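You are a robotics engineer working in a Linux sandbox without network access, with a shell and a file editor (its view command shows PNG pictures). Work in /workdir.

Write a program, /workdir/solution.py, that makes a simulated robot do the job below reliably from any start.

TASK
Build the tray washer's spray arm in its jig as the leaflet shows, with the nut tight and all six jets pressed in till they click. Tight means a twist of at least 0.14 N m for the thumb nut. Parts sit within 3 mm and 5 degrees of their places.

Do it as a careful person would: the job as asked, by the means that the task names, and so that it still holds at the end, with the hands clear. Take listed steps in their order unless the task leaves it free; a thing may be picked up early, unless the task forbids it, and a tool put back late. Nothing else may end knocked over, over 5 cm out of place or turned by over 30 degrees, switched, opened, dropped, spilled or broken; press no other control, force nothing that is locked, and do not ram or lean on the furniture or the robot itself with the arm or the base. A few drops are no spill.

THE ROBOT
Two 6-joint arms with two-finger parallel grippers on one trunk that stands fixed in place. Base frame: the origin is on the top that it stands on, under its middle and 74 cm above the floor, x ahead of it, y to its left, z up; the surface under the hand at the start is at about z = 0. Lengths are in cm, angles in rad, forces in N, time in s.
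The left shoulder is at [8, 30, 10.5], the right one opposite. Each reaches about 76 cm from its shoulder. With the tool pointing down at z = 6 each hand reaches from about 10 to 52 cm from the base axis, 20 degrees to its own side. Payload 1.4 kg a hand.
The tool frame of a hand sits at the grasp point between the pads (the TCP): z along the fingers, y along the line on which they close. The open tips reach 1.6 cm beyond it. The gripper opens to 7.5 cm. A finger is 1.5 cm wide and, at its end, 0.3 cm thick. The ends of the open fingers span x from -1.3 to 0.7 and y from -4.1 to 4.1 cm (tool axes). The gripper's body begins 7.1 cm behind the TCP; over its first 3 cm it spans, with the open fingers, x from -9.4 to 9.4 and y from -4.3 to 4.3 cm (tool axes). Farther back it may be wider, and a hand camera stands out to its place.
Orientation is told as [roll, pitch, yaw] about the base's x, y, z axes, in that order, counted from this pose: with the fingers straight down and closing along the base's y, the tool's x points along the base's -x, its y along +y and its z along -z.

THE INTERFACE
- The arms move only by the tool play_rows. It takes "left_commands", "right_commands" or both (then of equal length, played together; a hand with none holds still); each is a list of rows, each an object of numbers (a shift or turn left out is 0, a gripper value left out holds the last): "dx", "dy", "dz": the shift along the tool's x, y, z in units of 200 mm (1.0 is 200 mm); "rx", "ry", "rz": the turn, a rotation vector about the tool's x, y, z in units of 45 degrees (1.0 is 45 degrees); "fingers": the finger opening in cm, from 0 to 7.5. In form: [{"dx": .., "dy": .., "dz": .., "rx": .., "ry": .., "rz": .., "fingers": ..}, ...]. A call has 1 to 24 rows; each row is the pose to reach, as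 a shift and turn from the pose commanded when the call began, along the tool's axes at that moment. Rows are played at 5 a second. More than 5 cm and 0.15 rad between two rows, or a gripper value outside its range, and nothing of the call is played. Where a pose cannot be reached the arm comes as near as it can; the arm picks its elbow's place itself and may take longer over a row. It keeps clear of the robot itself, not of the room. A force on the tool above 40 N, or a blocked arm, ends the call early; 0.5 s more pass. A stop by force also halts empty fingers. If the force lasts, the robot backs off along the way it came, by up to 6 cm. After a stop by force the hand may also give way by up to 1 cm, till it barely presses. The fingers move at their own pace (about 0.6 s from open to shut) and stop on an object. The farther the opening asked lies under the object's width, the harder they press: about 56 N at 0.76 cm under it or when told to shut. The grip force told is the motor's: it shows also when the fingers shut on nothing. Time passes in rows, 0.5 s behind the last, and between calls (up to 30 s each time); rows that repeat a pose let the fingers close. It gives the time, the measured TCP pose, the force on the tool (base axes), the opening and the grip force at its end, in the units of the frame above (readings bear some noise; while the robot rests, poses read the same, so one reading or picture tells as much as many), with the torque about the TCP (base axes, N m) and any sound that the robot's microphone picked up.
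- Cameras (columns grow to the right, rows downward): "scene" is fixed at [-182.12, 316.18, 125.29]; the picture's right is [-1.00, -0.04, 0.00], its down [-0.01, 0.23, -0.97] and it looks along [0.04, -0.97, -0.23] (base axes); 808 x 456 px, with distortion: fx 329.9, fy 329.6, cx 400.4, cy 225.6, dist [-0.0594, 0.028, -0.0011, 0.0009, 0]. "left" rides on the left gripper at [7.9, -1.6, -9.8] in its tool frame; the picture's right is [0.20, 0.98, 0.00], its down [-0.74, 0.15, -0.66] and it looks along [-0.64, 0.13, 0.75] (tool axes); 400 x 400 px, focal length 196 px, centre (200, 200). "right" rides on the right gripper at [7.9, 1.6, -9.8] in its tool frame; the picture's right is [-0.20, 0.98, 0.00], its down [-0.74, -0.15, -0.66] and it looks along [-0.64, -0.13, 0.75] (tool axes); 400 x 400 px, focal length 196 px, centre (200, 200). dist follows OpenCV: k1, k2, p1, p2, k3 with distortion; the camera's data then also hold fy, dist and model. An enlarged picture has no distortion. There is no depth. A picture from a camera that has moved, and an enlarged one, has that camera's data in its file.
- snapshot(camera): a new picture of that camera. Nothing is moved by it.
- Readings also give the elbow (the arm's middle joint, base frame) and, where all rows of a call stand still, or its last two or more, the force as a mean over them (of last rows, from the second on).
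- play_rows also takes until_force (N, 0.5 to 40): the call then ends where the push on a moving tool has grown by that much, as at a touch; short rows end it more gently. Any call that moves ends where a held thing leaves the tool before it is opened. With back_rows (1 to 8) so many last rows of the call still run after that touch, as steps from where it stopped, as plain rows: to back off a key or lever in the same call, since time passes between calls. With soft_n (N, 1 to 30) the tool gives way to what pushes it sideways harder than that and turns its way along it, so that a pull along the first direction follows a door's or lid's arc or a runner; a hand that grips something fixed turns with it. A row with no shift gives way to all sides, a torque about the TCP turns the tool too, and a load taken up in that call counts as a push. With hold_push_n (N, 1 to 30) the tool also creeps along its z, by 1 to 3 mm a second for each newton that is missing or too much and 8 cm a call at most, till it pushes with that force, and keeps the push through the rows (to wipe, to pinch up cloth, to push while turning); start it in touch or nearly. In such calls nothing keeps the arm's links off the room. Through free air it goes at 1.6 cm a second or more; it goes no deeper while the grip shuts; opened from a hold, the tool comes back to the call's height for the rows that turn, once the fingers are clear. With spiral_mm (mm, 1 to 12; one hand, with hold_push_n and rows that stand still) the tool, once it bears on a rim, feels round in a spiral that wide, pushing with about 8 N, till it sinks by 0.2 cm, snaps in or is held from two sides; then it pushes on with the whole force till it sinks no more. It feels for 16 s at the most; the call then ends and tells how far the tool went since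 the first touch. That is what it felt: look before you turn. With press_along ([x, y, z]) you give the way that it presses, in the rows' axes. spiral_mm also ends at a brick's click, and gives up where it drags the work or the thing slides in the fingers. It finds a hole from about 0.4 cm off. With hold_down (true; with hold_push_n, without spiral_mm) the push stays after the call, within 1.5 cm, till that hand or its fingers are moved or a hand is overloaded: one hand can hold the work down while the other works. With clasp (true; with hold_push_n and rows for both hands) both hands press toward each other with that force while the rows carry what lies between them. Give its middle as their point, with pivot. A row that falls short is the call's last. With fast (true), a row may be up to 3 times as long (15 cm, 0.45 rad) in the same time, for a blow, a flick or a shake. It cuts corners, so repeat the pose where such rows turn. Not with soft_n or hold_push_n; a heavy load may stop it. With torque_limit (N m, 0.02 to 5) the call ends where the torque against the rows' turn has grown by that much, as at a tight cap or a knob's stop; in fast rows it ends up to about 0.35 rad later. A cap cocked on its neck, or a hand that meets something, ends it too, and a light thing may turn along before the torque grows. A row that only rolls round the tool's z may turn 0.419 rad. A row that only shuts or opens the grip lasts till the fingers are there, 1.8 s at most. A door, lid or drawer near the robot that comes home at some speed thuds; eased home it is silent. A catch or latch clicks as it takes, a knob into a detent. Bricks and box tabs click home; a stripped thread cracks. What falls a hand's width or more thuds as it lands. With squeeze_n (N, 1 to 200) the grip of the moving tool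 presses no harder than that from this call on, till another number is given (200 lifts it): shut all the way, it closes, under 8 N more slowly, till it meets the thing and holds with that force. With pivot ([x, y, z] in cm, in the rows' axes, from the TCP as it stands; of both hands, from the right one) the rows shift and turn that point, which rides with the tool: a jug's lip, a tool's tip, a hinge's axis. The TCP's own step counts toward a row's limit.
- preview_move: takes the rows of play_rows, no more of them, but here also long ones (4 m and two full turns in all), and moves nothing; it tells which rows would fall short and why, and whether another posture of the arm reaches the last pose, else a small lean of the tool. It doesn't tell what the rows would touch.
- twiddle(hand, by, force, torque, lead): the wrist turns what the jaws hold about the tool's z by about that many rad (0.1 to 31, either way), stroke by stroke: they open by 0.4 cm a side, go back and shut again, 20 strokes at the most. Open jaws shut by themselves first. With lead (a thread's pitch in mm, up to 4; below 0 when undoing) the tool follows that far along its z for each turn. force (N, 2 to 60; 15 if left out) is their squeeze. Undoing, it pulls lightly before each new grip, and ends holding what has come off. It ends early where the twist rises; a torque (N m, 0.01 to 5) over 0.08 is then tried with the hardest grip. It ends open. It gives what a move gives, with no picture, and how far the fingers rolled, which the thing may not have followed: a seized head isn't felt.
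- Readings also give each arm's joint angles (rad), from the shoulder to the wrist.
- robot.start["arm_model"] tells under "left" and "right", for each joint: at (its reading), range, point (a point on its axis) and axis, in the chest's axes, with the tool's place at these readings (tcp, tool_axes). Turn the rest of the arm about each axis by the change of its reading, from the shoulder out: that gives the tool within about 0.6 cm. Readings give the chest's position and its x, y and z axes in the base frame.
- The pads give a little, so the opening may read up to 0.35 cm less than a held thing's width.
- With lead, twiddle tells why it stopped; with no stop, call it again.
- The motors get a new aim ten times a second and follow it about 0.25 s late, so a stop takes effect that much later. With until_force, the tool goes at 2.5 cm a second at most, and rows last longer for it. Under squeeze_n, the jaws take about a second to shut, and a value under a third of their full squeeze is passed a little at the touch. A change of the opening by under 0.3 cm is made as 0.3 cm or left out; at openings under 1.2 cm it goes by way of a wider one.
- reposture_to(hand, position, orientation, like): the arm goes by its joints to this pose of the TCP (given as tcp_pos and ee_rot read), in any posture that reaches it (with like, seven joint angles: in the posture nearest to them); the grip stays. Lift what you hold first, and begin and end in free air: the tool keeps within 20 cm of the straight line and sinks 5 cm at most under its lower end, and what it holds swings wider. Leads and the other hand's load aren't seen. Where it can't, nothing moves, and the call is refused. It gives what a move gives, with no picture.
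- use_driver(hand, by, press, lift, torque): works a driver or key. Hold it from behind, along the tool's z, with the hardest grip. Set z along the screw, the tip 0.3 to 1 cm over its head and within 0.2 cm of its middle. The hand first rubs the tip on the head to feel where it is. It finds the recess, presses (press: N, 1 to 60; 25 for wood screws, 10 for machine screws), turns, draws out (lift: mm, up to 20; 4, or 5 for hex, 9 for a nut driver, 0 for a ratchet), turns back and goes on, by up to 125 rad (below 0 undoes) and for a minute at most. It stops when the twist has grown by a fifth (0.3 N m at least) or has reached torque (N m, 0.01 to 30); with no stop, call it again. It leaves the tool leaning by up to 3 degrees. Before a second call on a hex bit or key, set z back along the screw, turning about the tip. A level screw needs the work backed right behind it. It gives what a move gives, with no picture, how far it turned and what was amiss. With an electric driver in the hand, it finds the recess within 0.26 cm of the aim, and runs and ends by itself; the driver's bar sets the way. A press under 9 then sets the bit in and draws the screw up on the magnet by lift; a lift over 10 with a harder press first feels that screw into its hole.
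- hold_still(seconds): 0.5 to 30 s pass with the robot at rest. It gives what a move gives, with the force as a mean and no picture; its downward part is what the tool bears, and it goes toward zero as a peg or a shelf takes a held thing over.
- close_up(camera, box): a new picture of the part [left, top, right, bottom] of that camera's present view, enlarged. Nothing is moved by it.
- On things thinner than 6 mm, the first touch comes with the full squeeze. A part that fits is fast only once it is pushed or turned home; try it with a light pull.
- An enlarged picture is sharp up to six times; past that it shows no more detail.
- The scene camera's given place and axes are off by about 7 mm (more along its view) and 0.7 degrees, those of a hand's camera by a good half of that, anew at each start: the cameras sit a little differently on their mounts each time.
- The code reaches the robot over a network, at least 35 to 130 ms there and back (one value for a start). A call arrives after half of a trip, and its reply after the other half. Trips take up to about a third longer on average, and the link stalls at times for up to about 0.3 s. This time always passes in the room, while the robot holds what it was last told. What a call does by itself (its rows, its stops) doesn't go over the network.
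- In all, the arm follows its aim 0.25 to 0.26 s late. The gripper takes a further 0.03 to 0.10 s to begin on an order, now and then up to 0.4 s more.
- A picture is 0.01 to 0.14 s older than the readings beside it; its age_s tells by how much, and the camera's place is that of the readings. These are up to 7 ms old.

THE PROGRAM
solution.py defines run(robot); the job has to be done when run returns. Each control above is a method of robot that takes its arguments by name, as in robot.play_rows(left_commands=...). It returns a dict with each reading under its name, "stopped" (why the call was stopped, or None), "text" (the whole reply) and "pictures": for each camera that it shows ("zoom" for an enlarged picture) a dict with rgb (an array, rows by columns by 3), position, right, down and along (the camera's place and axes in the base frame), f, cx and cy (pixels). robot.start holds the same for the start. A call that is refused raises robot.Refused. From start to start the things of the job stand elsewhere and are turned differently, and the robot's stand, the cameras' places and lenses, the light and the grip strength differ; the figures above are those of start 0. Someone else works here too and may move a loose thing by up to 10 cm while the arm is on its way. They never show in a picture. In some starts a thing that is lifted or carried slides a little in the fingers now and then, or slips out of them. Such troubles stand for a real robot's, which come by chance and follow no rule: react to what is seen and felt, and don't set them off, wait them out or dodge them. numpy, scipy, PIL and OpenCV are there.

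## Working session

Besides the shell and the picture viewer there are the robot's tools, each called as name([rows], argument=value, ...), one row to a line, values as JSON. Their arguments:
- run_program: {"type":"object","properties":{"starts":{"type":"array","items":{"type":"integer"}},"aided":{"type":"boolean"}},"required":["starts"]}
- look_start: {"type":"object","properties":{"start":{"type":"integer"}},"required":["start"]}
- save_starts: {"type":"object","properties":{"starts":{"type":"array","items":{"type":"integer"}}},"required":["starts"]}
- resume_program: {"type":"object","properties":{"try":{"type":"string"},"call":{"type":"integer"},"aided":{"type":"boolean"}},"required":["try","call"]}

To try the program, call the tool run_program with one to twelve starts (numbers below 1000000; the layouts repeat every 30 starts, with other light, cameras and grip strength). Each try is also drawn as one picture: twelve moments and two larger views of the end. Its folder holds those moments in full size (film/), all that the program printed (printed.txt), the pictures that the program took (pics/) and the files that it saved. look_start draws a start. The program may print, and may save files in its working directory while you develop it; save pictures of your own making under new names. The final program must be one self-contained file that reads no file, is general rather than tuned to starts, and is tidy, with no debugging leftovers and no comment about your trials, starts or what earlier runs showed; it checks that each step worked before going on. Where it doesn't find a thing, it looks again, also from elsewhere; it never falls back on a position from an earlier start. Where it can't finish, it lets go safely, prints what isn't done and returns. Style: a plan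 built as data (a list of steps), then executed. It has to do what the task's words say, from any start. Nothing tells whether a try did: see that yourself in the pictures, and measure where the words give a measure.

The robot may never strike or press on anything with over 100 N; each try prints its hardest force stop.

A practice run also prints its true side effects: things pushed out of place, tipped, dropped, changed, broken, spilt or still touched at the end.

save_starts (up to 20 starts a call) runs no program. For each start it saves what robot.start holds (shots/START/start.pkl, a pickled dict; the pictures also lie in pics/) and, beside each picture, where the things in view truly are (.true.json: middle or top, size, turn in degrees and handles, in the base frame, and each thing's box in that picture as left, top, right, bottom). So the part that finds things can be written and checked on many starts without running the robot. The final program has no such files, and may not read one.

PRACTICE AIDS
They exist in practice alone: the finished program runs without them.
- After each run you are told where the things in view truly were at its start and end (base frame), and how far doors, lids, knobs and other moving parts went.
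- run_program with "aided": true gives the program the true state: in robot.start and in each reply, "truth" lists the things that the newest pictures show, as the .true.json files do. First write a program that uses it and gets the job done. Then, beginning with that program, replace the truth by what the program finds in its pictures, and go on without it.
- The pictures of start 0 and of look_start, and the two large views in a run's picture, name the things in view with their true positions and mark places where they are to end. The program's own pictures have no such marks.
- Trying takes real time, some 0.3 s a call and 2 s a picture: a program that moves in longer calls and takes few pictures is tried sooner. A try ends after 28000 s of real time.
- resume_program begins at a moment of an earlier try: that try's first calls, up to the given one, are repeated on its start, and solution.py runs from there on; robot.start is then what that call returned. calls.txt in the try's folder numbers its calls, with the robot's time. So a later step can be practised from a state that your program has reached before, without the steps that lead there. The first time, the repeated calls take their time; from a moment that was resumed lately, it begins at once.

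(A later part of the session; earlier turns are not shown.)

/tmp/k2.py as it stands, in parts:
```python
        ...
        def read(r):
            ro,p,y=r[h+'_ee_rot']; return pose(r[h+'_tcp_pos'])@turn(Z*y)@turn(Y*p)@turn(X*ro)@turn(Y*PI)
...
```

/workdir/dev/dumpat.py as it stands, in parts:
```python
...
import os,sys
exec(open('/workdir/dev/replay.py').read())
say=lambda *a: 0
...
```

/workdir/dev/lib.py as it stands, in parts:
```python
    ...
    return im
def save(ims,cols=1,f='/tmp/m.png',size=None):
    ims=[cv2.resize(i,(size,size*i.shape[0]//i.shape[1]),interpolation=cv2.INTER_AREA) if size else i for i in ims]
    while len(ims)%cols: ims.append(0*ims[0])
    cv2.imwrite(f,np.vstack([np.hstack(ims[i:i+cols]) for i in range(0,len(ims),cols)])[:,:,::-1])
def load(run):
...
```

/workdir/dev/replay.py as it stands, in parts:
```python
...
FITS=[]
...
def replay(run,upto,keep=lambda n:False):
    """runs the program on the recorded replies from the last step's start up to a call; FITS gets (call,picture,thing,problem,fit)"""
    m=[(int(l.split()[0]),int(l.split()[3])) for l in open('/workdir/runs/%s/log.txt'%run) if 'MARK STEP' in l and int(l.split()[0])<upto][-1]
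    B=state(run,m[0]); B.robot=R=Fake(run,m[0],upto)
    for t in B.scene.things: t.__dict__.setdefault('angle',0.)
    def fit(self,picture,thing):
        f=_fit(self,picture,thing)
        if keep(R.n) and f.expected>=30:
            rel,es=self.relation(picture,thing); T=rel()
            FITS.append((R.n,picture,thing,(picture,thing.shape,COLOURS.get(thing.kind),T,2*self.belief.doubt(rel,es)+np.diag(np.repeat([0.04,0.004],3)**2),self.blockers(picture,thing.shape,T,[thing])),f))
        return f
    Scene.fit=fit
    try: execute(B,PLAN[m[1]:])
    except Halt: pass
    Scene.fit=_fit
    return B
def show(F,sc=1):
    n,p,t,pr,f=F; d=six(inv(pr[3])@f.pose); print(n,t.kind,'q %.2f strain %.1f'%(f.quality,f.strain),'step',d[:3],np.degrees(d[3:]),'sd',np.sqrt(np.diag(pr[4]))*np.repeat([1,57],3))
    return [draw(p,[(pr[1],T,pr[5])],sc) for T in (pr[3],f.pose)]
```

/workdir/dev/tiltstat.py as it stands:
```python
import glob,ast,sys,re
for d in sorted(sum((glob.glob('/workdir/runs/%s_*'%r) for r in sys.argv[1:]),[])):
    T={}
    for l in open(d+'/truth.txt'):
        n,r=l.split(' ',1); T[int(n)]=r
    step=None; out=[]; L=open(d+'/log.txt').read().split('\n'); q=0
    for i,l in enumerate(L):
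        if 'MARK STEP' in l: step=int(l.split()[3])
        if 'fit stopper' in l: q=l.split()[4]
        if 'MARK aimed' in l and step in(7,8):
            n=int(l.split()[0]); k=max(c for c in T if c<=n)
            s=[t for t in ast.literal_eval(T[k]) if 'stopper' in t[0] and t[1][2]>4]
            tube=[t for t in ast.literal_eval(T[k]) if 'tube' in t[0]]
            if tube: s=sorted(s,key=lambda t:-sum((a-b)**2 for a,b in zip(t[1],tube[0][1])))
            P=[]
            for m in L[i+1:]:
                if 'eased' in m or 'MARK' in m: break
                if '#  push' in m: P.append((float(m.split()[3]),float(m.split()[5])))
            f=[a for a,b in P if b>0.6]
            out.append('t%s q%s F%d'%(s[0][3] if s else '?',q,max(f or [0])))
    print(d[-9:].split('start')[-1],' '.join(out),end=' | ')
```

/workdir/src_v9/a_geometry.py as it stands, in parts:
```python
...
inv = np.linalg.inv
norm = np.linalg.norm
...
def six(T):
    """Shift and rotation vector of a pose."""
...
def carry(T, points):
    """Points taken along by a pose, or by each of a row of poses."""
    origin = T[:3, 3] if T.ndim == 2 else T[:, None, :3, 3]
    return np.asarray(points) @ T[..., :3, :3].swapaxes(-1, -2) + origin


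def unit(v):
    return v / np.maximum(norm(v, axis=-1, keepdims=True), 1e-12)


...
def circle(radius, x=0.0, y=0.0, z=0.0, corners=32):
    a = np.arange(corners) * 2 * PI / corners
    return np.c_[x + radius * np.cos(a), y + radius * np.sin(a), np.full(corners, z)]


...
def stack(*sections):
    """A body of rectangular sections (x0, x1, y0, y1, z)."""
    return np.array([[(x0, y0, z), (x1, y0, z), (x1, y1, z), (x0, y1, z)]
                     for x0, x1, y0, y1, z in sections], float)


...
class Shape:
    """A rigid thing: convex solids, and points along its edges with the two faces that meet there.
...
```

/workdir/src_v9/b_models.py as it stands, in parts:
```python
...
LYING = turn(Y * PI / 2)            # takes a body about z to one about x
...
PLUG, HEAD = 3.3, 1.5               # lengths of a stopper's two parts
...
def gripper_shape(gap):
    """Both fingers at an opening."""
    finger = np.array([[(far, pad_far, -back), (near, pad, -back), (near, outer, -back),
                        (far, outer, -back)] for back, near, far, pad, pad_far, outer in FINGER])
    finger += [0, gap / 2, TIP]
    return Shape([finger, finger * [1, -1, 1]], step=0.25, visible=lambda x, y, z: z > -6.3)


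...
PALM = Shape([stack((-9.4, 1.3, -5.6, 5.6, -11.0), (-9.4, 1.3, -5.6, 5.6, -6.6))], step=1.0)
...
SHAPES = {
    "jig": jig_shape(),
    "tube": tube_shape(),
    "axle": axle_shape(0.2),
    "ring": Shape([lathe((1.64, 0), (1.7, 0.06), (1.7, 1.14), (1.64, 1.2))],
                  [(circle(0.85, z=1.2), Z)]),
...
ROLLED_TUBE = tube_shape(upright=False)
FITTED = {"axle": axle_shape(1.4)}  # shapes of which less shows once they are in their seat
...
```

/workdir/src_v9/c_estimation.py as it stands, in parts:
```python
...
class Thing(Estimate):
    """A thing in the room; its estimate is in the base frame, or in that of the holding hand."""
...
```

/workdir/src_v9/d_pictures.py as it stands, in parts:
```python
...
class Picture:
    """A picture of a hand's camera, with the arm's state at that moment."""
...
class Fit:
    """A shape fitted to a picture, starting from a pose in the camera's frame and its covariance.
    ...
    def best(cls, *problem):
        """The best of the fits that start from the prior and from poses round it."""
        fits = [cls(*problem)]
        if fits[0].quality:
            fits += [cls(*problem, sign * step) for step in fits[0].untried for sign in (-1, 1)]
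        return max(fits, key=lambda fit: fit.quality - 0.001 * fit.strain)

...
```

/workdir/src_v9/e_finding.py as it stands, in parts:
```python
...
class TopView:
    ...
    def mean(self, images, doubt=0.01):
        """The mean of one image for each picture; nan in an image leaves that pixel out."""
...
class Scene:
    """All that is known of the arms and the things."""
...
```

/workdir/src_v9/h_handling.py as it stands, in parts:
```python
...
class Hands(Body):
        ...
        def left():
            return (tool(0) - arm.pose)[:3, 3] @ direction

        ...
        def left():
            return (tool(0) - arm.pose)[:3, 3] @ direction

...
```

```bash
cd /workdir && python dev/tiltstat.py 041 042 047 | tail -70
```

```text
100 t1 q0.93 F11 t1 q0.88 F11 | 50 t1 q0.93 F11 t0 q0.68 F12 | 51 t0 q0.84 F11 t0 q0.70 F13 | 52 t0 q0.81 F12 t2 q0.82 F15 | 53 t0 q0.85 F16 t2 q0.70 F13 | 54 t1 q0.94 F10 t1 q0.81 F12 | 55 t1 q0.83 F15 t1 q0.82 F14 | 56 t1 q0.76 F15 t0 q0.90 F13 | 57 t0 q0.91 F10 t1 q0.92 F10 | 58 t1 q0.79 F13 t0 q0.87 F12 | 59 t1 q0.73 F15 t1 q0.89 F15 | 63 t1 q0.94 F16 t1 q0.76 F11 | 74 t1 q0.74 F11 | 75  | 76 t1 q0.75 F12 t2 q0.76 F16 | 77 t180 q0.87 F15 t1 q0.74 F17 | 78 t1 q0.92 F12 t0 q0.86 F11 | 79 t1 q0.77 F19 t1 q0.90 F15 | 80 t1 q0.91 F13 t1 q0.72 F15 | 81  | 82  | 83 t0 q0.76 F13 t1 q0.86 F15 | 84 t1 q0.88 F12 t179 q0.87 F14 | 85 t179 q0.78 F12 t1 q0.75 F11 | 101 t1 q0.92 F11 t0 q0.75 F11 | 102 t1 q0.77 F15 t1 q0.77 F13 | 103 t1 q0.67 F11 t0 q0.92 F12 | 104 t1 q0.78 F16 t1 q0.74 F17 | 105 t1 q0.82 F14 t1 q0.92 F16 | 106 t1 q0.87 F10 t0 q0.76 F13 | 120 t1 q0.92 F11 t4 q0.77 F33 | 123 t1 q0.91 F15 t0 q0.74 F13 | 153 t1 q0.93 F16 t0 q0.77 F13 | 183 t1 q0.92 F11 t0 q0.75 F11 | 90 t1 q0.92 F15 t0 q0.75 F10 | 93 t1 q0.92 F15 t0 q0.73 F13 | 
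```

```bash
cd /workdir && grep -n "MARK STEP" runs/047_start120/log.txt | sed -n 8,11p | cut -c1-60; awk '/MARK STEP 8/{f=1} /MARK STEP 9/{f=0} f' runs/047_start120/log.txt | grep -v -E "REPLY N|fit (jig|holder|leaflet|nut|tube)|route" | cut -c1-150 | head -110
```

```text
401:438 MARK STEP 7 push an end stopper in clock 633 real 11
485:514 MARK STEP 8 push an end stopper in clock 711 real 12
598:612 MARK STEP 9 press a blue jet in clock 811 real 1437 
684:698 MARK STEP 10 press a blue jet in clock 902 real 1584
514 MARK STEP 8 push an end stopper in clock 711 real 1243 cpu 50
514 # seats [0.5] [0]
519 #    ['stopper0 0.80 315', 'stopper3 0.65 315', 'stopper2 0.40 315', 'stopper1 0.40 315']
519    fit stopper q 0.84 ev 1082/1222 strain 2.3 [ 0.1  -0.03  0.3   0.13 -0.51 -3.07]
519    fit stopper q 0.84 ev 1081/1370 strain 0.1 [ 0.    0.11 -0.1   0.14 -0.54 -3.07]
519    fit stopper q 0.84 ev 1081/1309 strain 2.7 [-0.26  0.44 -1.1   0.14 -0.53 -3.07]
519 # plan stopper 0 [51.36 44.07  0.94] home 0.50 direct 0.62
522    fit stopper q 0.83 ev 1210/1461 strain 5.5 [ 0.01 -0.11  0.12  0.23 -0.98  0.05]
522    fit stopper q 0.83 ev 1203/1474 strain 0.6 [ 0.01 -0.11  0.11  0.2  -1.11  0.05]
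526    fit stopper q 0.83 ev 1197/1440 strain 3.8 [-0.05 -0.05 -0.05  0.37 -0.49  0.03]
526    fit stopper q 0.82 ev 1193/1438 strain 0.3 [-0.05 -0.04 -0.05  0.35 -0.61  0.04]
529    fit stopper q 0.82 ev 1187/1414 strain 5.3 [ 0.01  0.01 -0.04  0.74 -0.38  0.04]
529    fit stopper q 0.82 ev 1186/1428 strain 0.4 [ 0.01  0.01 -0.04  0.84 -0.44  0.03]
529 # at grasp [-0.02 -0.03 -0.   -0.   -0.    0.  ]
530 # grip stopper 2.52 2.56 [ 0.03 -0.07 -0.    0.01 -0.   -0.  ]
533    fit stopper q 0.81 ev 1071/1282 strain 0.8 [ 0.   -0.    0.01  0.73  0.05  0.87]
533    fit stopper q 0.81 ev 1071/1338 strain 0.3 [ 0.   -0.    0.01  0.73  0.05  0.87]
535    fit stopper q 0.74 ev 1021/1292 strain 19.4 [-0.06  0.   -0.01 -0.01  2.31  0.4 ]
535    fit stopper q 0.74 ev 909/1356 strain 3.2 [-0.1   0.14 -0.22  6.8  -0.16 -0.47]
537    fit stopper q 0.73 ev 350/478 strain 11.6 [-0.04  0.1  -0.15  2.06 -0.58  0.03]
537    fit stopper q 0.77 ev 356/504 strain 4.6 [-0.06  0.13 -0.25  4.08 -1.72 -0.22]
537 # miss 0.30
540    fit stopper q 0.78 ev 355/451 strain 4.7 [-0.03  0.06 -0.08  1.39 -0.43  0.06]
540    fit stopper q 0.82 ev 292/476 strain 6.3 [-0.07  0.1  -0.29  1.27 -1.79  0.7 ]
540 # miss 0.23
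543    fit stopper q 0.78 ev 710/926 strain 5.0 [-0.03  0.04 -0.05  1.91  0.18 -0.38]
543    fit stopper q 0.78 ev 713/926 strain 0.5 [-0.03  0.03 -0.04  2.08  0.28 -0.43]
543 # miss 0.12
546    fit stopper q 0.77 ev 731/943 strain 1.6 [-0.03  0.01 -0.05  0.08  0.23 -0.19]
546    fit stopper q 0.77 ev 733/951 strain 0.4 [-0.03  0.01 -0.04  0.13  0.3  -0.22]
546 # miss 0.06
546 MARK aimed clock 745 real 1298 cpu 55
547 #  touch left 3.56 lag 0.09 [-0.    0.07  0.   -0.    0.   -0.  ] [-0.6  0.7  0.4]
548 #  touch left 3.24 lag 0.08 [-0.03  0.04  0.09 -0.    0.   -0.  ] [1.6 1.9 0. ]
549 #  touch left 3.16 lag 0.29 [-0.02  0.02  0.07 -0.   -0.   -0.01] [-0.7  2.  -0.8]
550 #  touch left 3.15 lag 0.58 [-0.01 -0.05  0.02  0.   -0.02  0.  ] [ 1.8  3.7 -0.2]
551 #  touch left 2.75 lag 0.48 [-0.04  0.06  0.14  0.   -0.   -0.  ] [0.  3.3 0.1]
552 #  touch left 2.71 lag 0.74 [-0.04  0.03  0.15  0.   -0.   -0.  ] [-0.1  4.5 -0.5]
553 #  touch left 2.70 lag 1.03 [-0.04  0.03  0.13  0.   -0.01 -0.  ] [-0.1  5.8  0.8]
554 #  touch left 2.65 lag 1.28 [-0.04  0.03  0.14  0.   -0.01 -0.  ] [0.6 8.7 1.6]
555 #  push 9 left 2.44 [ 0.03  0.14 -0.09 -0.01  0.   -0.  ] [2.3 9.3 0.8] 
556 #  push 11 left 2.37 [ 0.02  0.14 -0.08 -0.01  0.01 -0.01] [-0.1 12.3  0.1] 
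557 #  push 13 left 2.14 [ 0.02  0.17 -0.08 -0.01  0.01 -0.01] [-0.3 13.2  0.1] 
558 #  push 15 left 1.71 [ 0.03  0.22 -0.1  -0.02  0.02 -0.01] [ 0.3 14.6  0.9] 
559 #  push 15 left 1.63 [ 0.03  0.22 -0.09 -0.02  0.02 -0.01] [-0.4 17.4  0.7] 
560 #  push 17 left 1.56 [ 0.03  0.23 -0.11 -0.02  0.02 -0.01] [ 1.3 19.4  1.8] 
561 #  push 19 left 1.45 [ 0.04  0.24 -0.14 -0.02  0.02 -0.01] [-0.6 21.2  0.9] 
562 #  push 21 left 1.41 [ 0.05  0.28 -0.16 -0.02  0.02 -0.01] [ 0.8 23.9  0.4] 
563 #  push 23 left 1.31 [ 0.05  0.28 -0.17 -0.02  0.02 -0.01] [ 0.5 25.8  1. ] 
564 #  push 25 left 1.23 [ 0.06  0.29 -0.18 -0.01  0.02 -0.01] [-0.4 28.5  2. ] 
565 #  push 27 left 1.18 [ 0.06  0.31 -0.19 -0.01  0.02 -0.01] [ 0.  30.5  2.8] 
566 #  push 29 left 1.09 [ 0.07  0.35 -0.24 -0.01  0.02 -0.01] [-0.3 31.6  2.1] 
567 #  push 31 left 1.01 [ 0.08  0.34 -0.27 -0.01  0.02 -0.01] [ 0.1 33.9  0.3] 
568 REPLY stopped in row 2 (left hand): the force on the tool passed its limit at 40 N (the readings are from after the stop); the commanded pose is n
568 #  push 33 left 1.97 [-0.03  0.07  0.1   0.   -0.04  0.01] [ 0.5 -0.8 -0.2] 
568 # eased 1.97 [ 0.5 -0.8 -0.2]
569 #  push 5 left 1.53 [-0.02  0.3   0.09 -0.02  0.01 -0.01] [-0.8  4.1 -0.8] 
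570 #  push 5 left 1.52 [-0.03  0.3   0.1  -0.01  0.01 -0.01] [ 1.6 10.2 -0.2] 
571 #  push 7 left 1.48 [-0.01  0.32  0.04 -0.01  0.01 -0.01] [-4.1  8.7 -1.1] 
572 #  push 9 left 1.46 [-0.    0.32  0.02 -0.01  0.01 -0.01] [-1.  13.1 -0.5] 
573 #  push 11 left 1.43 [ 0.    0.33  0.   -0.01  0.02 -0.01] [-1.5 13.6  1. ] 
574 #  push 13 left 1.38 [ 0.01  0.33 -0.03 -0.01  0.02 -0.01] [ 0.5 16.7  0.8] 
575 #  push 15 left 1.32 [ 0.02  0.33 -0.06 -0.01  0.02 -0.01] [-1.2 17.9  0.7] 
576 #  push 17 left 1.25 [ 0.02  0.33 -0.06 -0.01  0.02 -0.01] [-0.3 21.   0.9] 
577 #  push 19 left 1.14 [ 0.05  0.36 -0.17 -0.01  0.02 -0.01] [-3.5 20.2 -0.4] 
578 #  push 21 left 1.10 [ 0.05  0.37 -0.18 -0.01  0.02 -0.01] [ 0.8 25.6  0.6] 
579 #  push 23 left 1.06 [ 0.06  0.35 -0.21 -0.01  0.02 -0.  ] [-0.3 25.7  0.8] 
580 #  push 25 left 0.98 [ 0.09  0.37 -0.29 -0.01  0.02 -0.  ] [-1.7 28.6  0.9] 
581 #  push 27 left 0.91 [ 0.09  0.39 -0.31 -0.01  0.02 -0.  ] [ 0.  30.8  0.6] 
582 #  push 29 left 0.86 [ 0.1   0.39 -0.35 -0.01  0.03 -0.  ] [-1.  31.8  0.4] 
583 #  push 31 left 0.79 [ 0.11  0.38 -0.38 -0.01  0.03  0.  ] [-1.7 34.3 -0.1] 
584 REPLY stopped in row 2 (left hand): the arm was blocked; the commanded pose is now the measured one []
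584 #  push 33 left 1.85 [-0.02  0.01  0.07  0.   -0.05  0.01] [1.7 1.4 0.2] 
584 # eased 1.85 [1.7 1.4 0.2]
587    fit stopper q 0.17 ev 114/283 strain 8.8 [ 0.01  0.64  0.03 -0.18  1.27 -1.16]
589    fit stopper q 0.75 ev 691/278 strain 6.2 [ 0.06  1.71  0.13 -1.46 -0.07 -0.98]
589 # seated [-1.75  0.03  0.02 -0.   -0.01 -0.01]
594 # grip stopper 2.51 2.64 [ 0.09  0.03  0.03 -0.    0.    0.  ]
595 #  push 5 left 1.50 [ 0.04  0.12 -0.22 -0.    0.01  0.  ] [2.5 7.5 1.7] 
596 #  push 5 left 1.46 [ 0.05  0.11 -0.25 -0.    0.01  0.  ] [0.6 7.2 1.7] 
597 #  push 7 left 1.39 [ 0.05  0.15 -0.26 -0.    0.01 -0.  ] [-0.4  7.4  0.3] 
598 #  push 9 left 1.35 [ 0.05  0.17 -0.27 -0.    0.01  0.  ] [-1.5  8.5  1.6] 
599 #  push 11 left 1.27 [ 0.06  0.18 -0.3  -0.    0.01  0.  ] [-2.9 10.1 -0.3] 
600 #  push 13 left 1.14 [ 0.06  0.19 -0.32 -0.    0.01  0.  ] [ 0.3 13.5  2.2] 
601 #  push 15 left 0.67 [ 0.08  0.25 -0.42 -0.    0.02  0.  ] [ 2.3 13.   3.3] 
602 #  push 15 left 0.32 [ 0.08  0.23 -0.38 -0.    0.02  0.01] [ 1.7 14.5  2.3] 
603 #  push 15 left 0.07 [ 0.08  0.23 -0.4  -0.01  0.02  0.01] [-0.1 14.5  1.9] 
604 #  push 15 left -0.32 [ 0.07  0.22 -0.37 -0.01  0.02  0.01] [-0.3 13.9  1.5] 
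605 #  push 15 left -0.48 [ 0.07  0.18 -0.33 -0.01  0.02  0.  ] [ 0.6 15.1  2.7] 
606 #  push 17 left -0.58 [ 0.07  0.15 -0.35 -0.    0.02 -0.  ] [ 1.6 19.5  2.9] 
607 #  push 19 left -0.66 [ 0.09  0.19 -0.43 -0.    0.02  0.  ] [ 1.2 20.6  3.4] 
608 #  push 21 left -0.71 [ 0.09  0.22 -0.44  0.    0.02  0.  ] [ 0.9 23.5  3.6] 
609 # eased -0.17 [1.7 0.5 0.2]
612    fit stopper q 1.00 ev 230/287 strain 0.6 [ 0.    0.03  0.07  0.09  0.27 -0.26]
612 # seated [-0.05 -0.    0.01 -0.    0.   -0.  ]
```

```bash
cd /workdir && cat > /tmp/r1.py <<'E'
exec(open('/workdir/dev/replay.py').read())
B=replay('047_start120',547,lambda n:n>=529)
ims=[];raw=[]
for F in FITS:
    if F[2].kind=='stopper' and F[2] is B.target:
        if F[0] in (533,535,543):
            im=show(F)
            if not raw or raw[-1][0]!=F[0]:
                raw.append((F[0],F[1].rgb[:,:,::-1].copy(),im[0],im[1]))
            else: raw[-1]=raw[-1][:3]+(im[1],)
rows=[np.hstack([cv2.resize(x,(480,480)) for x in r[1:]]) for r in raw]
cv2.imwrite('/tmp/m.png',np.vstack(rows))
E
python /tmp/r1.py 2>&1 | tail -12; cat dev/lib2.py | head -60
```

```text
533 stopper q 0.81 strain 0.8 step [0.   0.   0.01] [0.45 0.58 0.87] sd [0.08 0.07 0.11 1.21 2.63 1.24]
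533 stopper q 0.81 strain 0.3 step [0.   0.   0.01] [0.46 0.58 0.87] sd [ 0.43  0.08  0.44  1.48 16.33  2.02]
535 stopper q 0.74 strain 19.4 step [-0.   -0.06 -0.01] [-2.31 -0.01  0.38] sd [0.05 0.05 0.08 0.54 1.13 0.51]
535 stopper q 0.74 strain 3.2 step [-0.14 -0.1  -0.22] [ 0.15  6.79 -0.52] sd [ 0.43  0.06  0.43  1.03 16.16  1.67]
543 stopper q 0.78 strain 5.0 step [-0.04 -0.03 -0.05] [-0.2  1.9 -0.4] sd [0.05 0.04 0.07 0.39 1.25 0.39]
543 stopper q 0.78 strain 0.5 step [-0.03 -0.03 -0.04] [-0.3   2.07 -0.45] sd [ 0.43  0.06  0.43  0.99 16.17  1.63]
exec(open('/workdir/dev/lib.py').read())
_s=say
exec(compile(open('/workdir/dev/hooks.py').read(),'hooks','exec'))
say=_s; Scene.fit=_fit; _D['robot']=None
_U.find_class=lambda s,m,n: globals()[n] if m.startswith('<') or m=='__main__' else pickle.Unpickler.find_class(s,m,n)
def state(run,call):
    B=_U(open('/workdir/runs/%s/state/%d.pkl'%(run,call),'rb')).load(); B.__dict__.setdefault('unsure',[]); return B
import re
def pictures(run,B,first=1):
    """call number -> Picture, rebuilt from replies.txt and pics/ (play state is tracked by fresh readings)"""
    d='/workdir/runs/%s/'%run; A={a.name:a for a in B.arms}; out={}
    files=sorted((f for f in glob.glob(d+'pics/*.png') if not os.path.basename(f).startswith('000')),key=lambda f:int(os.path.basename(f).split('_')[0]))
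    play={h:0. for h in A}; j0={}; gap={}; jt={}
    for l in open(d+'replies.txt'):
        n,c=l.split()[:2]
        if 'left_tcp_pos' in l:
            for h in A:
                q=eval(re.search(h+r'_joint angles: (\[.*?\])',l).group(1))[0]; play[h]=np.clip(play[h]-q+j0.get(h,q),-Arm.PLAY,Arm.PLAY); j0[h]=q
                g=lambda k: eval(re.search(h+'_'+k+r': (\[.*?\])',l).group(1)); r,p_,y=g('ee_rot'); jt[h]=A[h].chain.inverse(pose(g('tcp_pos'))@turn(Z*y)@turn(Y*p_)@turn(X*r)@turn(Y*PI)); co=np.array(g('joint angles'))[Chain.USED]
                if not abs(jt[h]-co).max()<.03: jt[h]=co
                gap[h]=float(re.search(h+r'_finger_gap: (\S+)',l).group(1))
        if c in('snapshot','close_up'):
            h=re.search(r"'camera': '(\w+)'",l).group(1); f=files.pop(0); J=json.load(open(f[:-3]+'json'))
            J['rgb']=cv2.imread(f)[:,:,::-1]; p=Picture(A[h],J); p.play=play[h]; p.gap=gap[h]; p.joints=jt[h]; p.told=camera_pose(J); out[int(n)]=p
    return out
def old(run,call):
    B=state(run,call); B.scene.__dict__.setdefault('fallen',set())
    for t in B.scene.things: t.__dict__.setdefault('in_the_way',False)
    return B
def last_state(run,upto=99999): return max(n for n in (int(os.path.basename(f)[:-4]) for f in glob.glob('/workdir/runs/%s/state/*.pkl'%run)) if n<=upto)
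```

View /tmp/m.png

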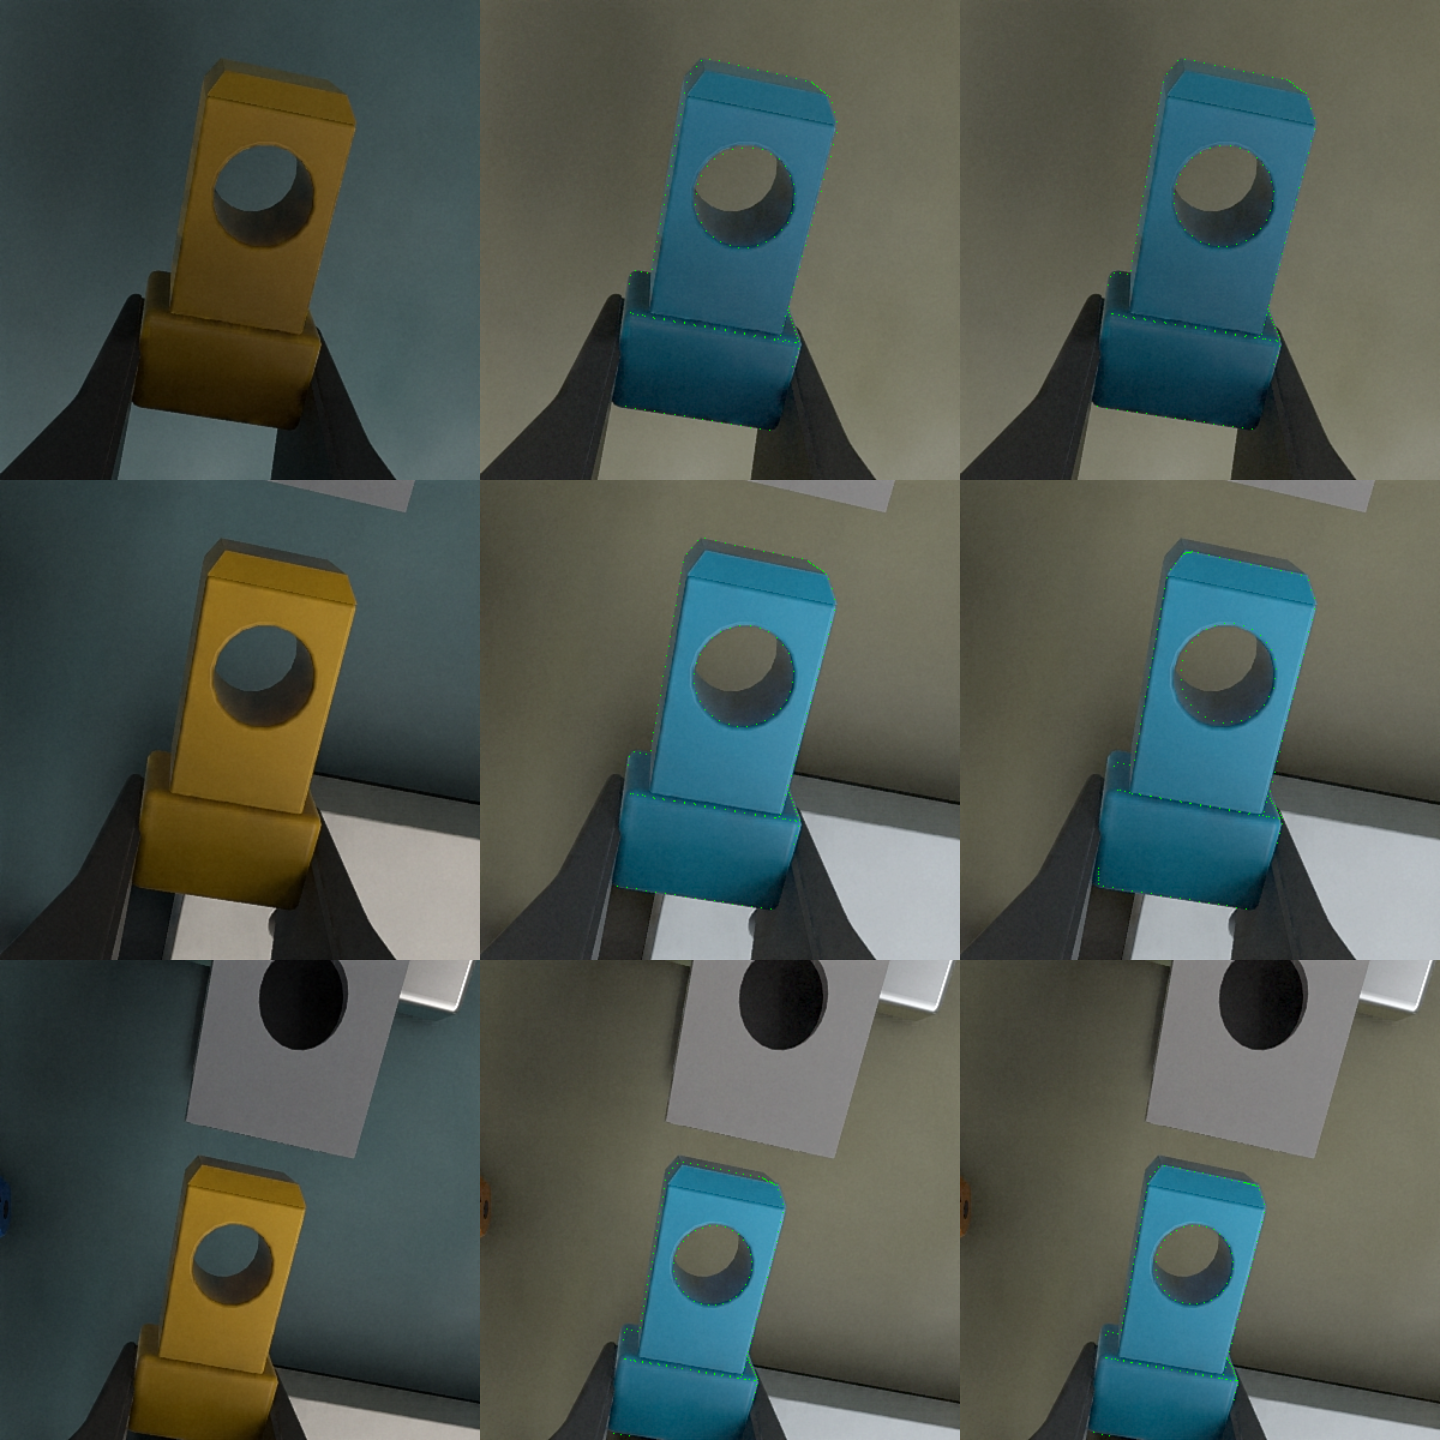

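```bash
cd /workdir && sed -n '/^class Shape/,$p' src/a_geometry.py; sed -n '/^def draw/,/^def /p' dev/lib.py | head -20
```

```text
class Shape:
    """A rigid thing: convex solids, and points along its edges with the two faces that meet there.

    bodies are arrays of sections; rims are (outline, outward direction) of dark openings, and
    holes (outline, depth) of those in a thin wall on top; visible tells the points at which an edge
    stands out in pictures.  A crease shows where the cosine between its faces is under blunt; on a
    shiny thing it shows at any slant.  glancing bounds the slopes of view at which a face is too
    narrow to tell its two edges apart."""

    PLAIN, RIM, LIP, SUNK = range(4)    # sorts of edge; the last two bound the dark in a hole

    def __init__(self, bodies, rims=(), holes=(), step=0.15, visible=lambda x, y, z: True,
                 blunt=0.85, shiny=False, glancing=(0, 0)):
        self.solids, self.shiny, self.glancing, edges = [], shiny, glancing, []
        for body in bodies:
            edges += self._edges(body)
            slabs = [np.vstack(pair) for pair in zip(body, body[1:])]
            self.solids += [s for s in slabs if np.linalg.svd(s - s.mean(0))[1][2] > 1e-6]
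        for outline, out in rims:
            out = np.tile(np.asarray(out, float), (len(outline), 1))
            edges.append((outline, np.roll(outline, -1, 0), out, out, np.full(len(outline), self.RIM)))
        for outline, depth in holes:
            ahead, up = np.roll(outline, -1, 0), np.tile(Z, (len(outline), 1))
            wall = unit(2 * outline.mean(0) - outline - ahead)
            edges.append((outline, ahead, up, wall, np.full(len(outline), self.LIP)))
            edges.append((outline - depth * Z, ahead - depth * Z, wall, -up,
                          np.full(len(outline), self.SUNK)))
        a, b, left, right, sort = (np.concatenate(column) for column in zip(*edges))
        count = np.ceil(norm(b - a, axis=1) / step - 0.01).astype(int)
        which = np.repeat(np.arange(len(a)), count)
        part = np.concatenate([(np.arange(n) + 0.5) / n for n in count if n])
        self.points = a[which] + part[:, None] * (b - a)[which]
        self.tangents = unit(b - a)[which]
        self.lengths = norm(b - a, axis=1)[which] / count[which]
        self.left, self.right, self.sort = left[which], right[which], sort[which]
        self.sharp = np.where(self.sort == self.PLAIN, np.sum(self.left * self.right, axis=1) < blunt,
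                              self.sort == self.RIM)
        self.outward = unit(self.left + self.right)
        self.visible = visible(*self.points.T)
        planes = [np.unique(ConvexHull(s).equations.round(7), axis=0) for s in self.solids]
        self.planes = np.vstack(planes)
        self.first = np.cumsum([0] + [len(p) for p in planes[:-1]])
        self.corners = np.vstack(self.solids)
        self.middle = (self.corners.min(0) + self.corners.max(0)) / 2
        self.half = self.corners.max(0) - self.middle
        self.radius = norm(self.corners - self.middle, axis=1).max()

    @staticmethod
    def _edges(body):
        ends = [np.tile(section.mean(0), (1, len(section), 1)) for section in body[[0, -1]]]
        here = np.concatenate([ends[0], body, ends[1]])
        ahead = np.roll(here, -1, 1)
        faces = np.cross(ahead[1:] - here[:-1], here[1:] - ahead[:-1])
        if np.sum(faces * (here[1:] + ahead[:-1])) < 0:
            return Shape._edges(body[:, ::-1])
        faces = unit(faces)
        around = here[1:-1], ahead[1:-1], faces[1:], faces[:-1]
        along = here[1:-2], here[2:-1], np.roll(faces, 1, 1)[1:-1], faces[1:-1]
        return [tuple(part.reshape(-1, 3) for part in edge) + (np.full(edge[0].size // 3, Shape.PLAIN),)
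                for edge in (around, along)]

    def distance(self, points):
        """How far points lie outside the shape, at the least; below 0 inside."""
        heights = points @ self.planes[:, :3].T + self.planes[:, 3]
        return np.maximum.reduceat(heights, self.first, axis=1).min(1)

    def hides(self, points, eye, margin):
        """Which points the shape, grown by a margin, hides from the eye."""
        a = points @ self.planes[:, :3].T + self.planes[:, 3] - margin
        b = self.planes[:, :3] @ eye + self.planes[:, 3] - margin
        t = a / np.where(a == b, 1e-12, a - b)
        enter = np.maximum.reduceat(np.where(a > 0, np.where(b > 0, 2, t), 0), self.first, axis=1)
        leave = np.minimum.reduceat(np.where((a <= 0) & (b > 0), t, 1), self.first, axis=1)
        return (enter < leave).any(1)

    def seen_from(self, eye):
        """The edge points that show from the eye, and which of them lie on an outline."""
        ray = unit(eye - self.points)
        left, right = np.sum(ray * self.left, axis=1), np.sum(ray * self.right, axis=1)
        outline = (left > 0) != (right > 0)
        low, high = np.minimum(left, right), np.maximum(left, right)
        crease = self.sharp & (low > (0 if self.shiny else 0.15))
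        clear = (self.sort < self.LIP) | (ray[:, 2] > 0.35)
        clear &= ~self.sharp | (low <= self.glancing[0] * high) | (low >= self.glancing[1] * high)
        index = np.flatnonzero((outline | crease) & self.visible & clear)
        index = index[(self.sort[index] == self.SUNK) | ~self.hides(self.points[index], eye, -0.02)]
        return index, outline[index]
def draw(p,items,sc=1,gamma=.75):
    im=cv2.resize((255*(p.rgb/255.)**gamma).astype(np.uint8),None,fx=sc,fy=sc,interpolation=cv2.INTER_CUBIC)
    for S,T,bl in items:
        e=Edges(p,S,None,T,bl)
        for u in e.pixels: cv2.circle(im,tuple(np.round((u+0.5)*sc-0.5).astype(int)),0 if sc==1 else 1,(0,255,0),-1)
    return im
def save(ims,cols=1,f='/tmp/m.png',size=None):
```

```bash
cd /workdir && cat > dev/stopset.py <<'E'
# collects the fits of stoppers from dev runs
exec(open('/workdir/dev/replay.py').read())
import sys,types
out=[]
def slim(p):
    return dict(rgb=p.rgb,f=p.f,centre=p.centre,size=p.size,enlarged=p.enlarged,cast=p.arm.cast.copy(),gap=p.gap)
def key(shape):
    for k,s in list(SHAPES.items())+[('rolled',ROLLED_TUBE),('faxle',FITTED['axle']),('palm',PALM)]:
        if s is shape: return k
    return 'gripper' if len(shape.solids)==8 else next(k for k,s in list(SHAPES.items())+[('rolled',ROLLED_TUBE),('faxle',FITTED['axle']),('palm',PALM)] if s.points.shape==shape.points.shape and np.allclose(s.points,shape.points))
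for run in sys.argv[2:]:
    L=open('/workdir/runs/%s/log.txt'%run).read().split('\n')
    M={int(l.split()[3]):int(l.split()[0]) for l in L if 'MARK STEP' in l}
    for step in (7,8):
        if step+1 not in M: continue
        FITS.clear(); held=[]
        _f=Scene.fit
        def keep(n): return True
        orig=Thing.pass_to
        try:
            B=replay(run,M[step+1],keep)
        except Exception as e: print(run,step,'ERR',repr(e)); continue
        grips=[int(l.split()[0]) for l in L if '# grip stopper' in l and M[step]<=int(l.split()[0])<M[step+1]]
        aims=[int(l.split()[0]) for l in L if 'MARK aimed' in l and M[step]<=int(l.split()[0])<M[step+1]]
        seen=set()
        for n,p,t,pr,f in FITS:
            if t.kind=='stopper' and (n,id(t)) not in seen and p.enlarged:
                seen.add((n,id(t)))
                g=max([x for x in grips if x<n],default=None); a=min([x for x in aims if g and x>g],default=None)
                phase='table' if g is None else 'held' if a and n<=a else 'seated'
                if t is not B.target: phase='other'
                out.append(dict(run=run,step=step,n=n,phase=phase,grip=g,pic=slim(p),T=pr[3],doubt=pr[4],blockers=[(key(s),T) for s,T in pr[5]],pose=f.pose,q=f.quality))
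        print(run,step,len(out),flush=True)
pickle.dump(out,open(sys.argv[1],'wb'))
E
(python dev/stopset.py /tmp/sa.pkl 047_start120 047_start101 047_start102 047_start103 047_start104 047_start105 2>&1 | tail -20) & (python dev/stopset.py /tmp/sb.pkl 047_start106 047_start123 047_start153 047_start183 047_start90 047_start93 2>&1 | tail -20); wait; ls -la /tmp/s?.pkl
```

```text
047_start106 7 12
047_start106 8 21
047_start123 7 37
047_start123 8 51
047_start153 7 67
047_start153 8 80
047_start183 7 95
047_start183 8 108
047_start90 7 121
047_start90 8 132
047_start93 7 149
047_start93 8 164
047_start120 7 12
047_start120 8 25
047_start101 7 41
047_start101 8 55
047_start102 7 70
047_start102 8 86
047_start103 7 96
047_start103 8 112
047_start104 7 122
047_start104 8 133
047_start105 7 145
047_start105 8 162
-rw-r--r-- 1 agent agent 77973125 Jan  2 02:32 /tmp/sa.pkl
-rw-r--r-- 1 agent agent 78933864 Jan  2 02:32 /tmp/sb.pkl
```

```bash
cd /workdir && cat > dev/stopeval.py <<'E'
exec(open('/workdir/dev/lib.py').read())
import pickle,types,collections
D=pickle.load(open('/tmp/sa.pkl','rb'))+pickle.load(open('/tmp/sb.pkl','rb'))
def pic(d):
    p=Picture.__new__(Picture); p.__dict__.update(d); p.levels={}; p.arm=types.SimpleNamespace(cast=d['cast']); return p
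def shp(k,d,S): return gripper_shape(d['pic']['gap']) if k=='gripper' else PALM if k=='palm' else S if k=='stopper' else {'rolled':ROLLED_TUBE,'faxle':FITTED['axle']}.get(k) or SHAPES[k]
def make(hole=False,**kw):
    sections = [(0.905, 1.27, -HEAD), (0.905, 1.27, 0), (0.94, 0.955, 0), (0.94, 0.955, PLUG - 0.3),(0.79, 0.78, PLUG)]
    body = stack(*[(-h, h, -w, w, z) for h, w, z in sections])
    c=circle(0.66, x=1.88, z=0.94)
    S=Shape([carry(LYING, body)], [] if hole else [(c, Z)], [(c,1.88)] if hole else [],**kw)
    if hole:
        old=S.seen_from
        def seen(eye):
            i,o=old(eye); ray=unit(eye-S.points[i])
            ok=(S.sort[i]!=S.SUNK)|((1-ray[:,2]**2)*1.88/1.32<0.9*ray[:,2]*np.sum(ray*S.left[i],1))
            return i[ok],o[ok]
        S.seen_from=seen
    return S
def fit(d,S,T=None,doubt=None):
    return Fit.best(pic(d['pic']),S,'yellow',d['T'] if T is None else T,d['doubt'] if doubt is None else doubt,[(shp(k,d,S),P) for k,P in d['blockers']])
holds=collections.defaultdict(list)
for d in D:
    if d['phase']=='held': holds[d['run'],d['grip']].append(d)
def evaluate(S,verbose=False):
    dev=[];q=[];first=[]
    for k,H in holds.items():
        T=H[0]['T']; doubt=np.diag(np.array([.15,.05,.15,.015,.08,.02])**2)
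        F=[fit(d,S,T,doubt) for d in H]; e=np.array([six(inv(T)@f.pose) for f in F])*np.repeat([1,57.3],3)
        dev+=list(e-np.median(e,0)); q+=[f.quality for f in F]; first.append(np.median(e,0))
        if verbose: print(k[0][4:],np.round(e[:,4],1),np.round([f.quality for f in F],2))
    dev=np.array(dev); first=np.array(first)
    print('q %.2f min %.2f'%(np.mean(q),np.min(q)),'rms',np.sqrt((dev**2).mean(0)).round(3),'vs prior',first.mean(0).round(2),first.std(0).round(2))
E
cat > /tmp/e1.py <<'E'
exec(open('/workdir/dev/stopeval.py').read())
evaluate(make(),True)
for kw in (dict(shiny=True),dict(blunt=.92),dict(shiny=True,blunt=.92),dict(hole=True),dict(hole=True,shiny=True,blunt=.92)):
    print(kw); evaluate(make(**kw))
E
time python /tmp/e1.py
```

```text
numpy/_core/fromnumeric.py:3860: RuntimeWarning: Mean of empty slice.
  return _methods._mean(a, axis=axis, dtype=dtype,
numpy/_core/_methods.py:144: RuntimeWarning: invalid value encountered in scalar divide
  ret = ret.dtype.type(ret / rcount)
Traceback (most recent call last):
  File "/tmp/e1.py", line 2, in <module>
    evaluate(make(),True)
    ~~~~~~~~^^^^^^^^^^^^^
  File "<string>", line 33, in evaluate
ValueError: zero-size array to reduction operation minimum which has no identity

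real	0m0.549s
user	0m0.600s
sys	0m0.117s
```

```bash
cd /workdir && python - <<'E'
s=open('dev/stopeval.py').read()
s=s.replace("""    if d['phase']=='held': holds""","""    L=open('/workdir/runs/%s/log.txt'%d['run']).read().split('\\n'); g=d['grip']
    a=min([int(l.split()[0]) for l in L if 'MARK aimed' in l and g and int(l.split()[0])>g],default=0)
    d['phase']='table' if g is None else 'held' if d['n']<=a else 'seated'
    if d['phase']=='held' and norm(d['T'][:3,3])<16 and (not holds[d['run'],g] or norm((holds[d['run'],g][0]['T']-d['T'])[:3,3])<1.5): holds""")
s=s.replace("def evaluate","holds={k:v for k,v in holds.items() if len(v)>1}\ndef evaluate")
open('dev/stopeval.py','w').write(s)
E
time python /tmp/e1.py
```

```text
start120 [-1.4  0.3  0.2  0.2  0.3  0.3  0.3] [0.85 0.93 0.95 0.94 0.93 0.94 0.92]
start120 [0.6 0.5 4.6 4.5 0.8 0.8] [0.81 0.74 0.77 0.75 0.78 0.76]
start101 [0.7 0.5 0.5 0.4 0.5 0.6 0.5] [0.88 0.93 0.94 0.92 0.91 0.91 0.93]
start101 [0.4 0.8] [0.92 0.11]
start101 [0.6 0.2 0.2 0.4 0.2] [0.79 0.79 0.71 0.71 0.75]
start102 [ 0.4  0.1  5.7  0.1 -0.  -0.2] [0.84 0.77 0.77 0.77 0.78 0.77]
start102 [0.5 0.8 0.8 1.5 0.7 0.7 0.1] [0.84 0.79 0.85 0.83 0.8  0.77 0.77]
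start103 [-0.2 -0.2 -2.1 -2.5] [0.77 0.75 0.69 0.67]
start103 [ 0.2 -3.3] [0.85 0.3 ]
start103 [ 0.  -0.1 -0.1 -0.1 -0.1  0.1 -0.1] [0.9  0.92 0.93 0.92 0.91 0.9  0.92]
start104 [ 0.3  0.7 -0.2  1.1] [0.81 0.78 0.8  0.7 ]
start104 [ 0.2  0.1  0.   0.1  0.2 -1.7] [0.8  0.75 0.76 0.72 0.9  0.76]
start105 [ 0.3 10.3 10.1 10.5 12.1 12.1] [0.82 0.79 0.82 0.82 0.8  0.8 ]
start105 [0.4 0.5 0.5 0.4 0.5 0.5] [0.94 0.93 0.93 0.94 0.94 0.93]
start106 [-0.2  2.5  2.5  2.6  3.6  2.6] [0.88 0.87 0.86 0.86 0.88 0.86]
start106 [-0.1  3.7  5.2  5.7] [0.77 0.78 0.75 0.72]
start123 [0.5 0.3 0.3 0.2 0.3 0.3 0.2] [0.91 0.9  0.9  0.87 0.91 0.9  0.9 ]
start123 [0.3 4.3] [0.78 0.13]
start123 [ 0.5 -0.   0.2  0.1  0.1] [0.8  0.8  0.74 0.77 0.74]
start153 [ -0.6 -10.5] [0.85 0.11]
start153 [0.4 0.2 0.2 0.1 0.2 0.2 0.2] [0.93 0.93 0.93 0.94 0.94 0.93 0.93]
start153 [-1.6  0.9] [0.52 0.14]
start153 [ 0.5 -0.   0.2  0.1] [0.79 0.8  0.8  0.77]
start183 [0.8 0.6 0.6 0.6 0.6 0.6] [0.91 0.91 0.91 0.92 0.92 0.92]
start183 [ 0.9 -6.1] [0.37 0.19]
start183 [ 0.2 -0.1  0.3  0.2] [0.79 0.77 0.81 0.75]
start90 [-1.3  0.2  0.2  0.3  0.2  0.3 -5.5  0.2] [0.83 0.91 0.92 0.9  0.91 0.91 0.73 0.92]
start90 [0.5 0.4 0.1 0.2 0.4 0.8] [0.82 0.83 0.79 0.79 0.74 0.75]
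start93 [0.6 0.4 0.4 0.4 0.5 0.4 0.4 0.5] [0.9  0.91 0.91 0.92 0.93 0.92 0.91 0.92]
start93 [-0.5  2.5] [0.38 0.1 ]
start93 [ 0.6 -0.1  0.4  0.4  0.1  0.1] [0.81 0.76 0.85 0.73 0.73 0.72]
q 0.80 min 0.10 rms [0.1  0.04 0.08 0.69 1.48 0.41] vs prior [-0.07  0.02  0.03 -0.06  0.54  0.09] [0.12 0.07 0.17 0.51 2.39 1.04]
{'shiny': True}
q 0.80 min 0.09 rms [0.09 0.04 0.08 0.66 1.35 0.67] vs prior [-0.08  0.02  0.05  0.03  0.57  0.24] [0.11 0.07 0.17 0.63 2.17 1.41]
{'blunt': 0.92}
q 0.80 min 0.10 rms [0.1  0.03 0.08 0.78 1.44 0.78] vs prior [-0.07  0.02  0.06  0.    0.4   0.27] [0.11 0.05 0.17 0.5  2.23 1.45]
{'shiny': True, 'blunt': 0.92}
q 0.80 min 0.08 rms [0.09 0.04 0.07 0.55 1.39 0.73] vs prior [-0.07  0.02  0.05  0.01  0.51  0.26] [0.13 0.06 0.15 0.68 2.09 1.38]
{'hole': True}
q 0.79 min 0.11 rms [0.09 0.04 0.06 0.57 1.38 0.68] vs prior [-0.08  0.02  0.04 -0.    0.46  0.27] [0.13 0.07 0.16 0.52 2.35 1.39]
{'hole': True, 'shiny': True, 'blunt': 0.92}
q 0.79 min 0.08 rms [0.08 0.04 0.07 0.59 1.37 0.75] vs prior [-0.09  0.03  0.06 -0.    0.54  0.24] [0.13 0.05 0.15 0.65 2.21 1.42]
real	1m6.907s
user	1m6.955s
sys	0m2.507s
```

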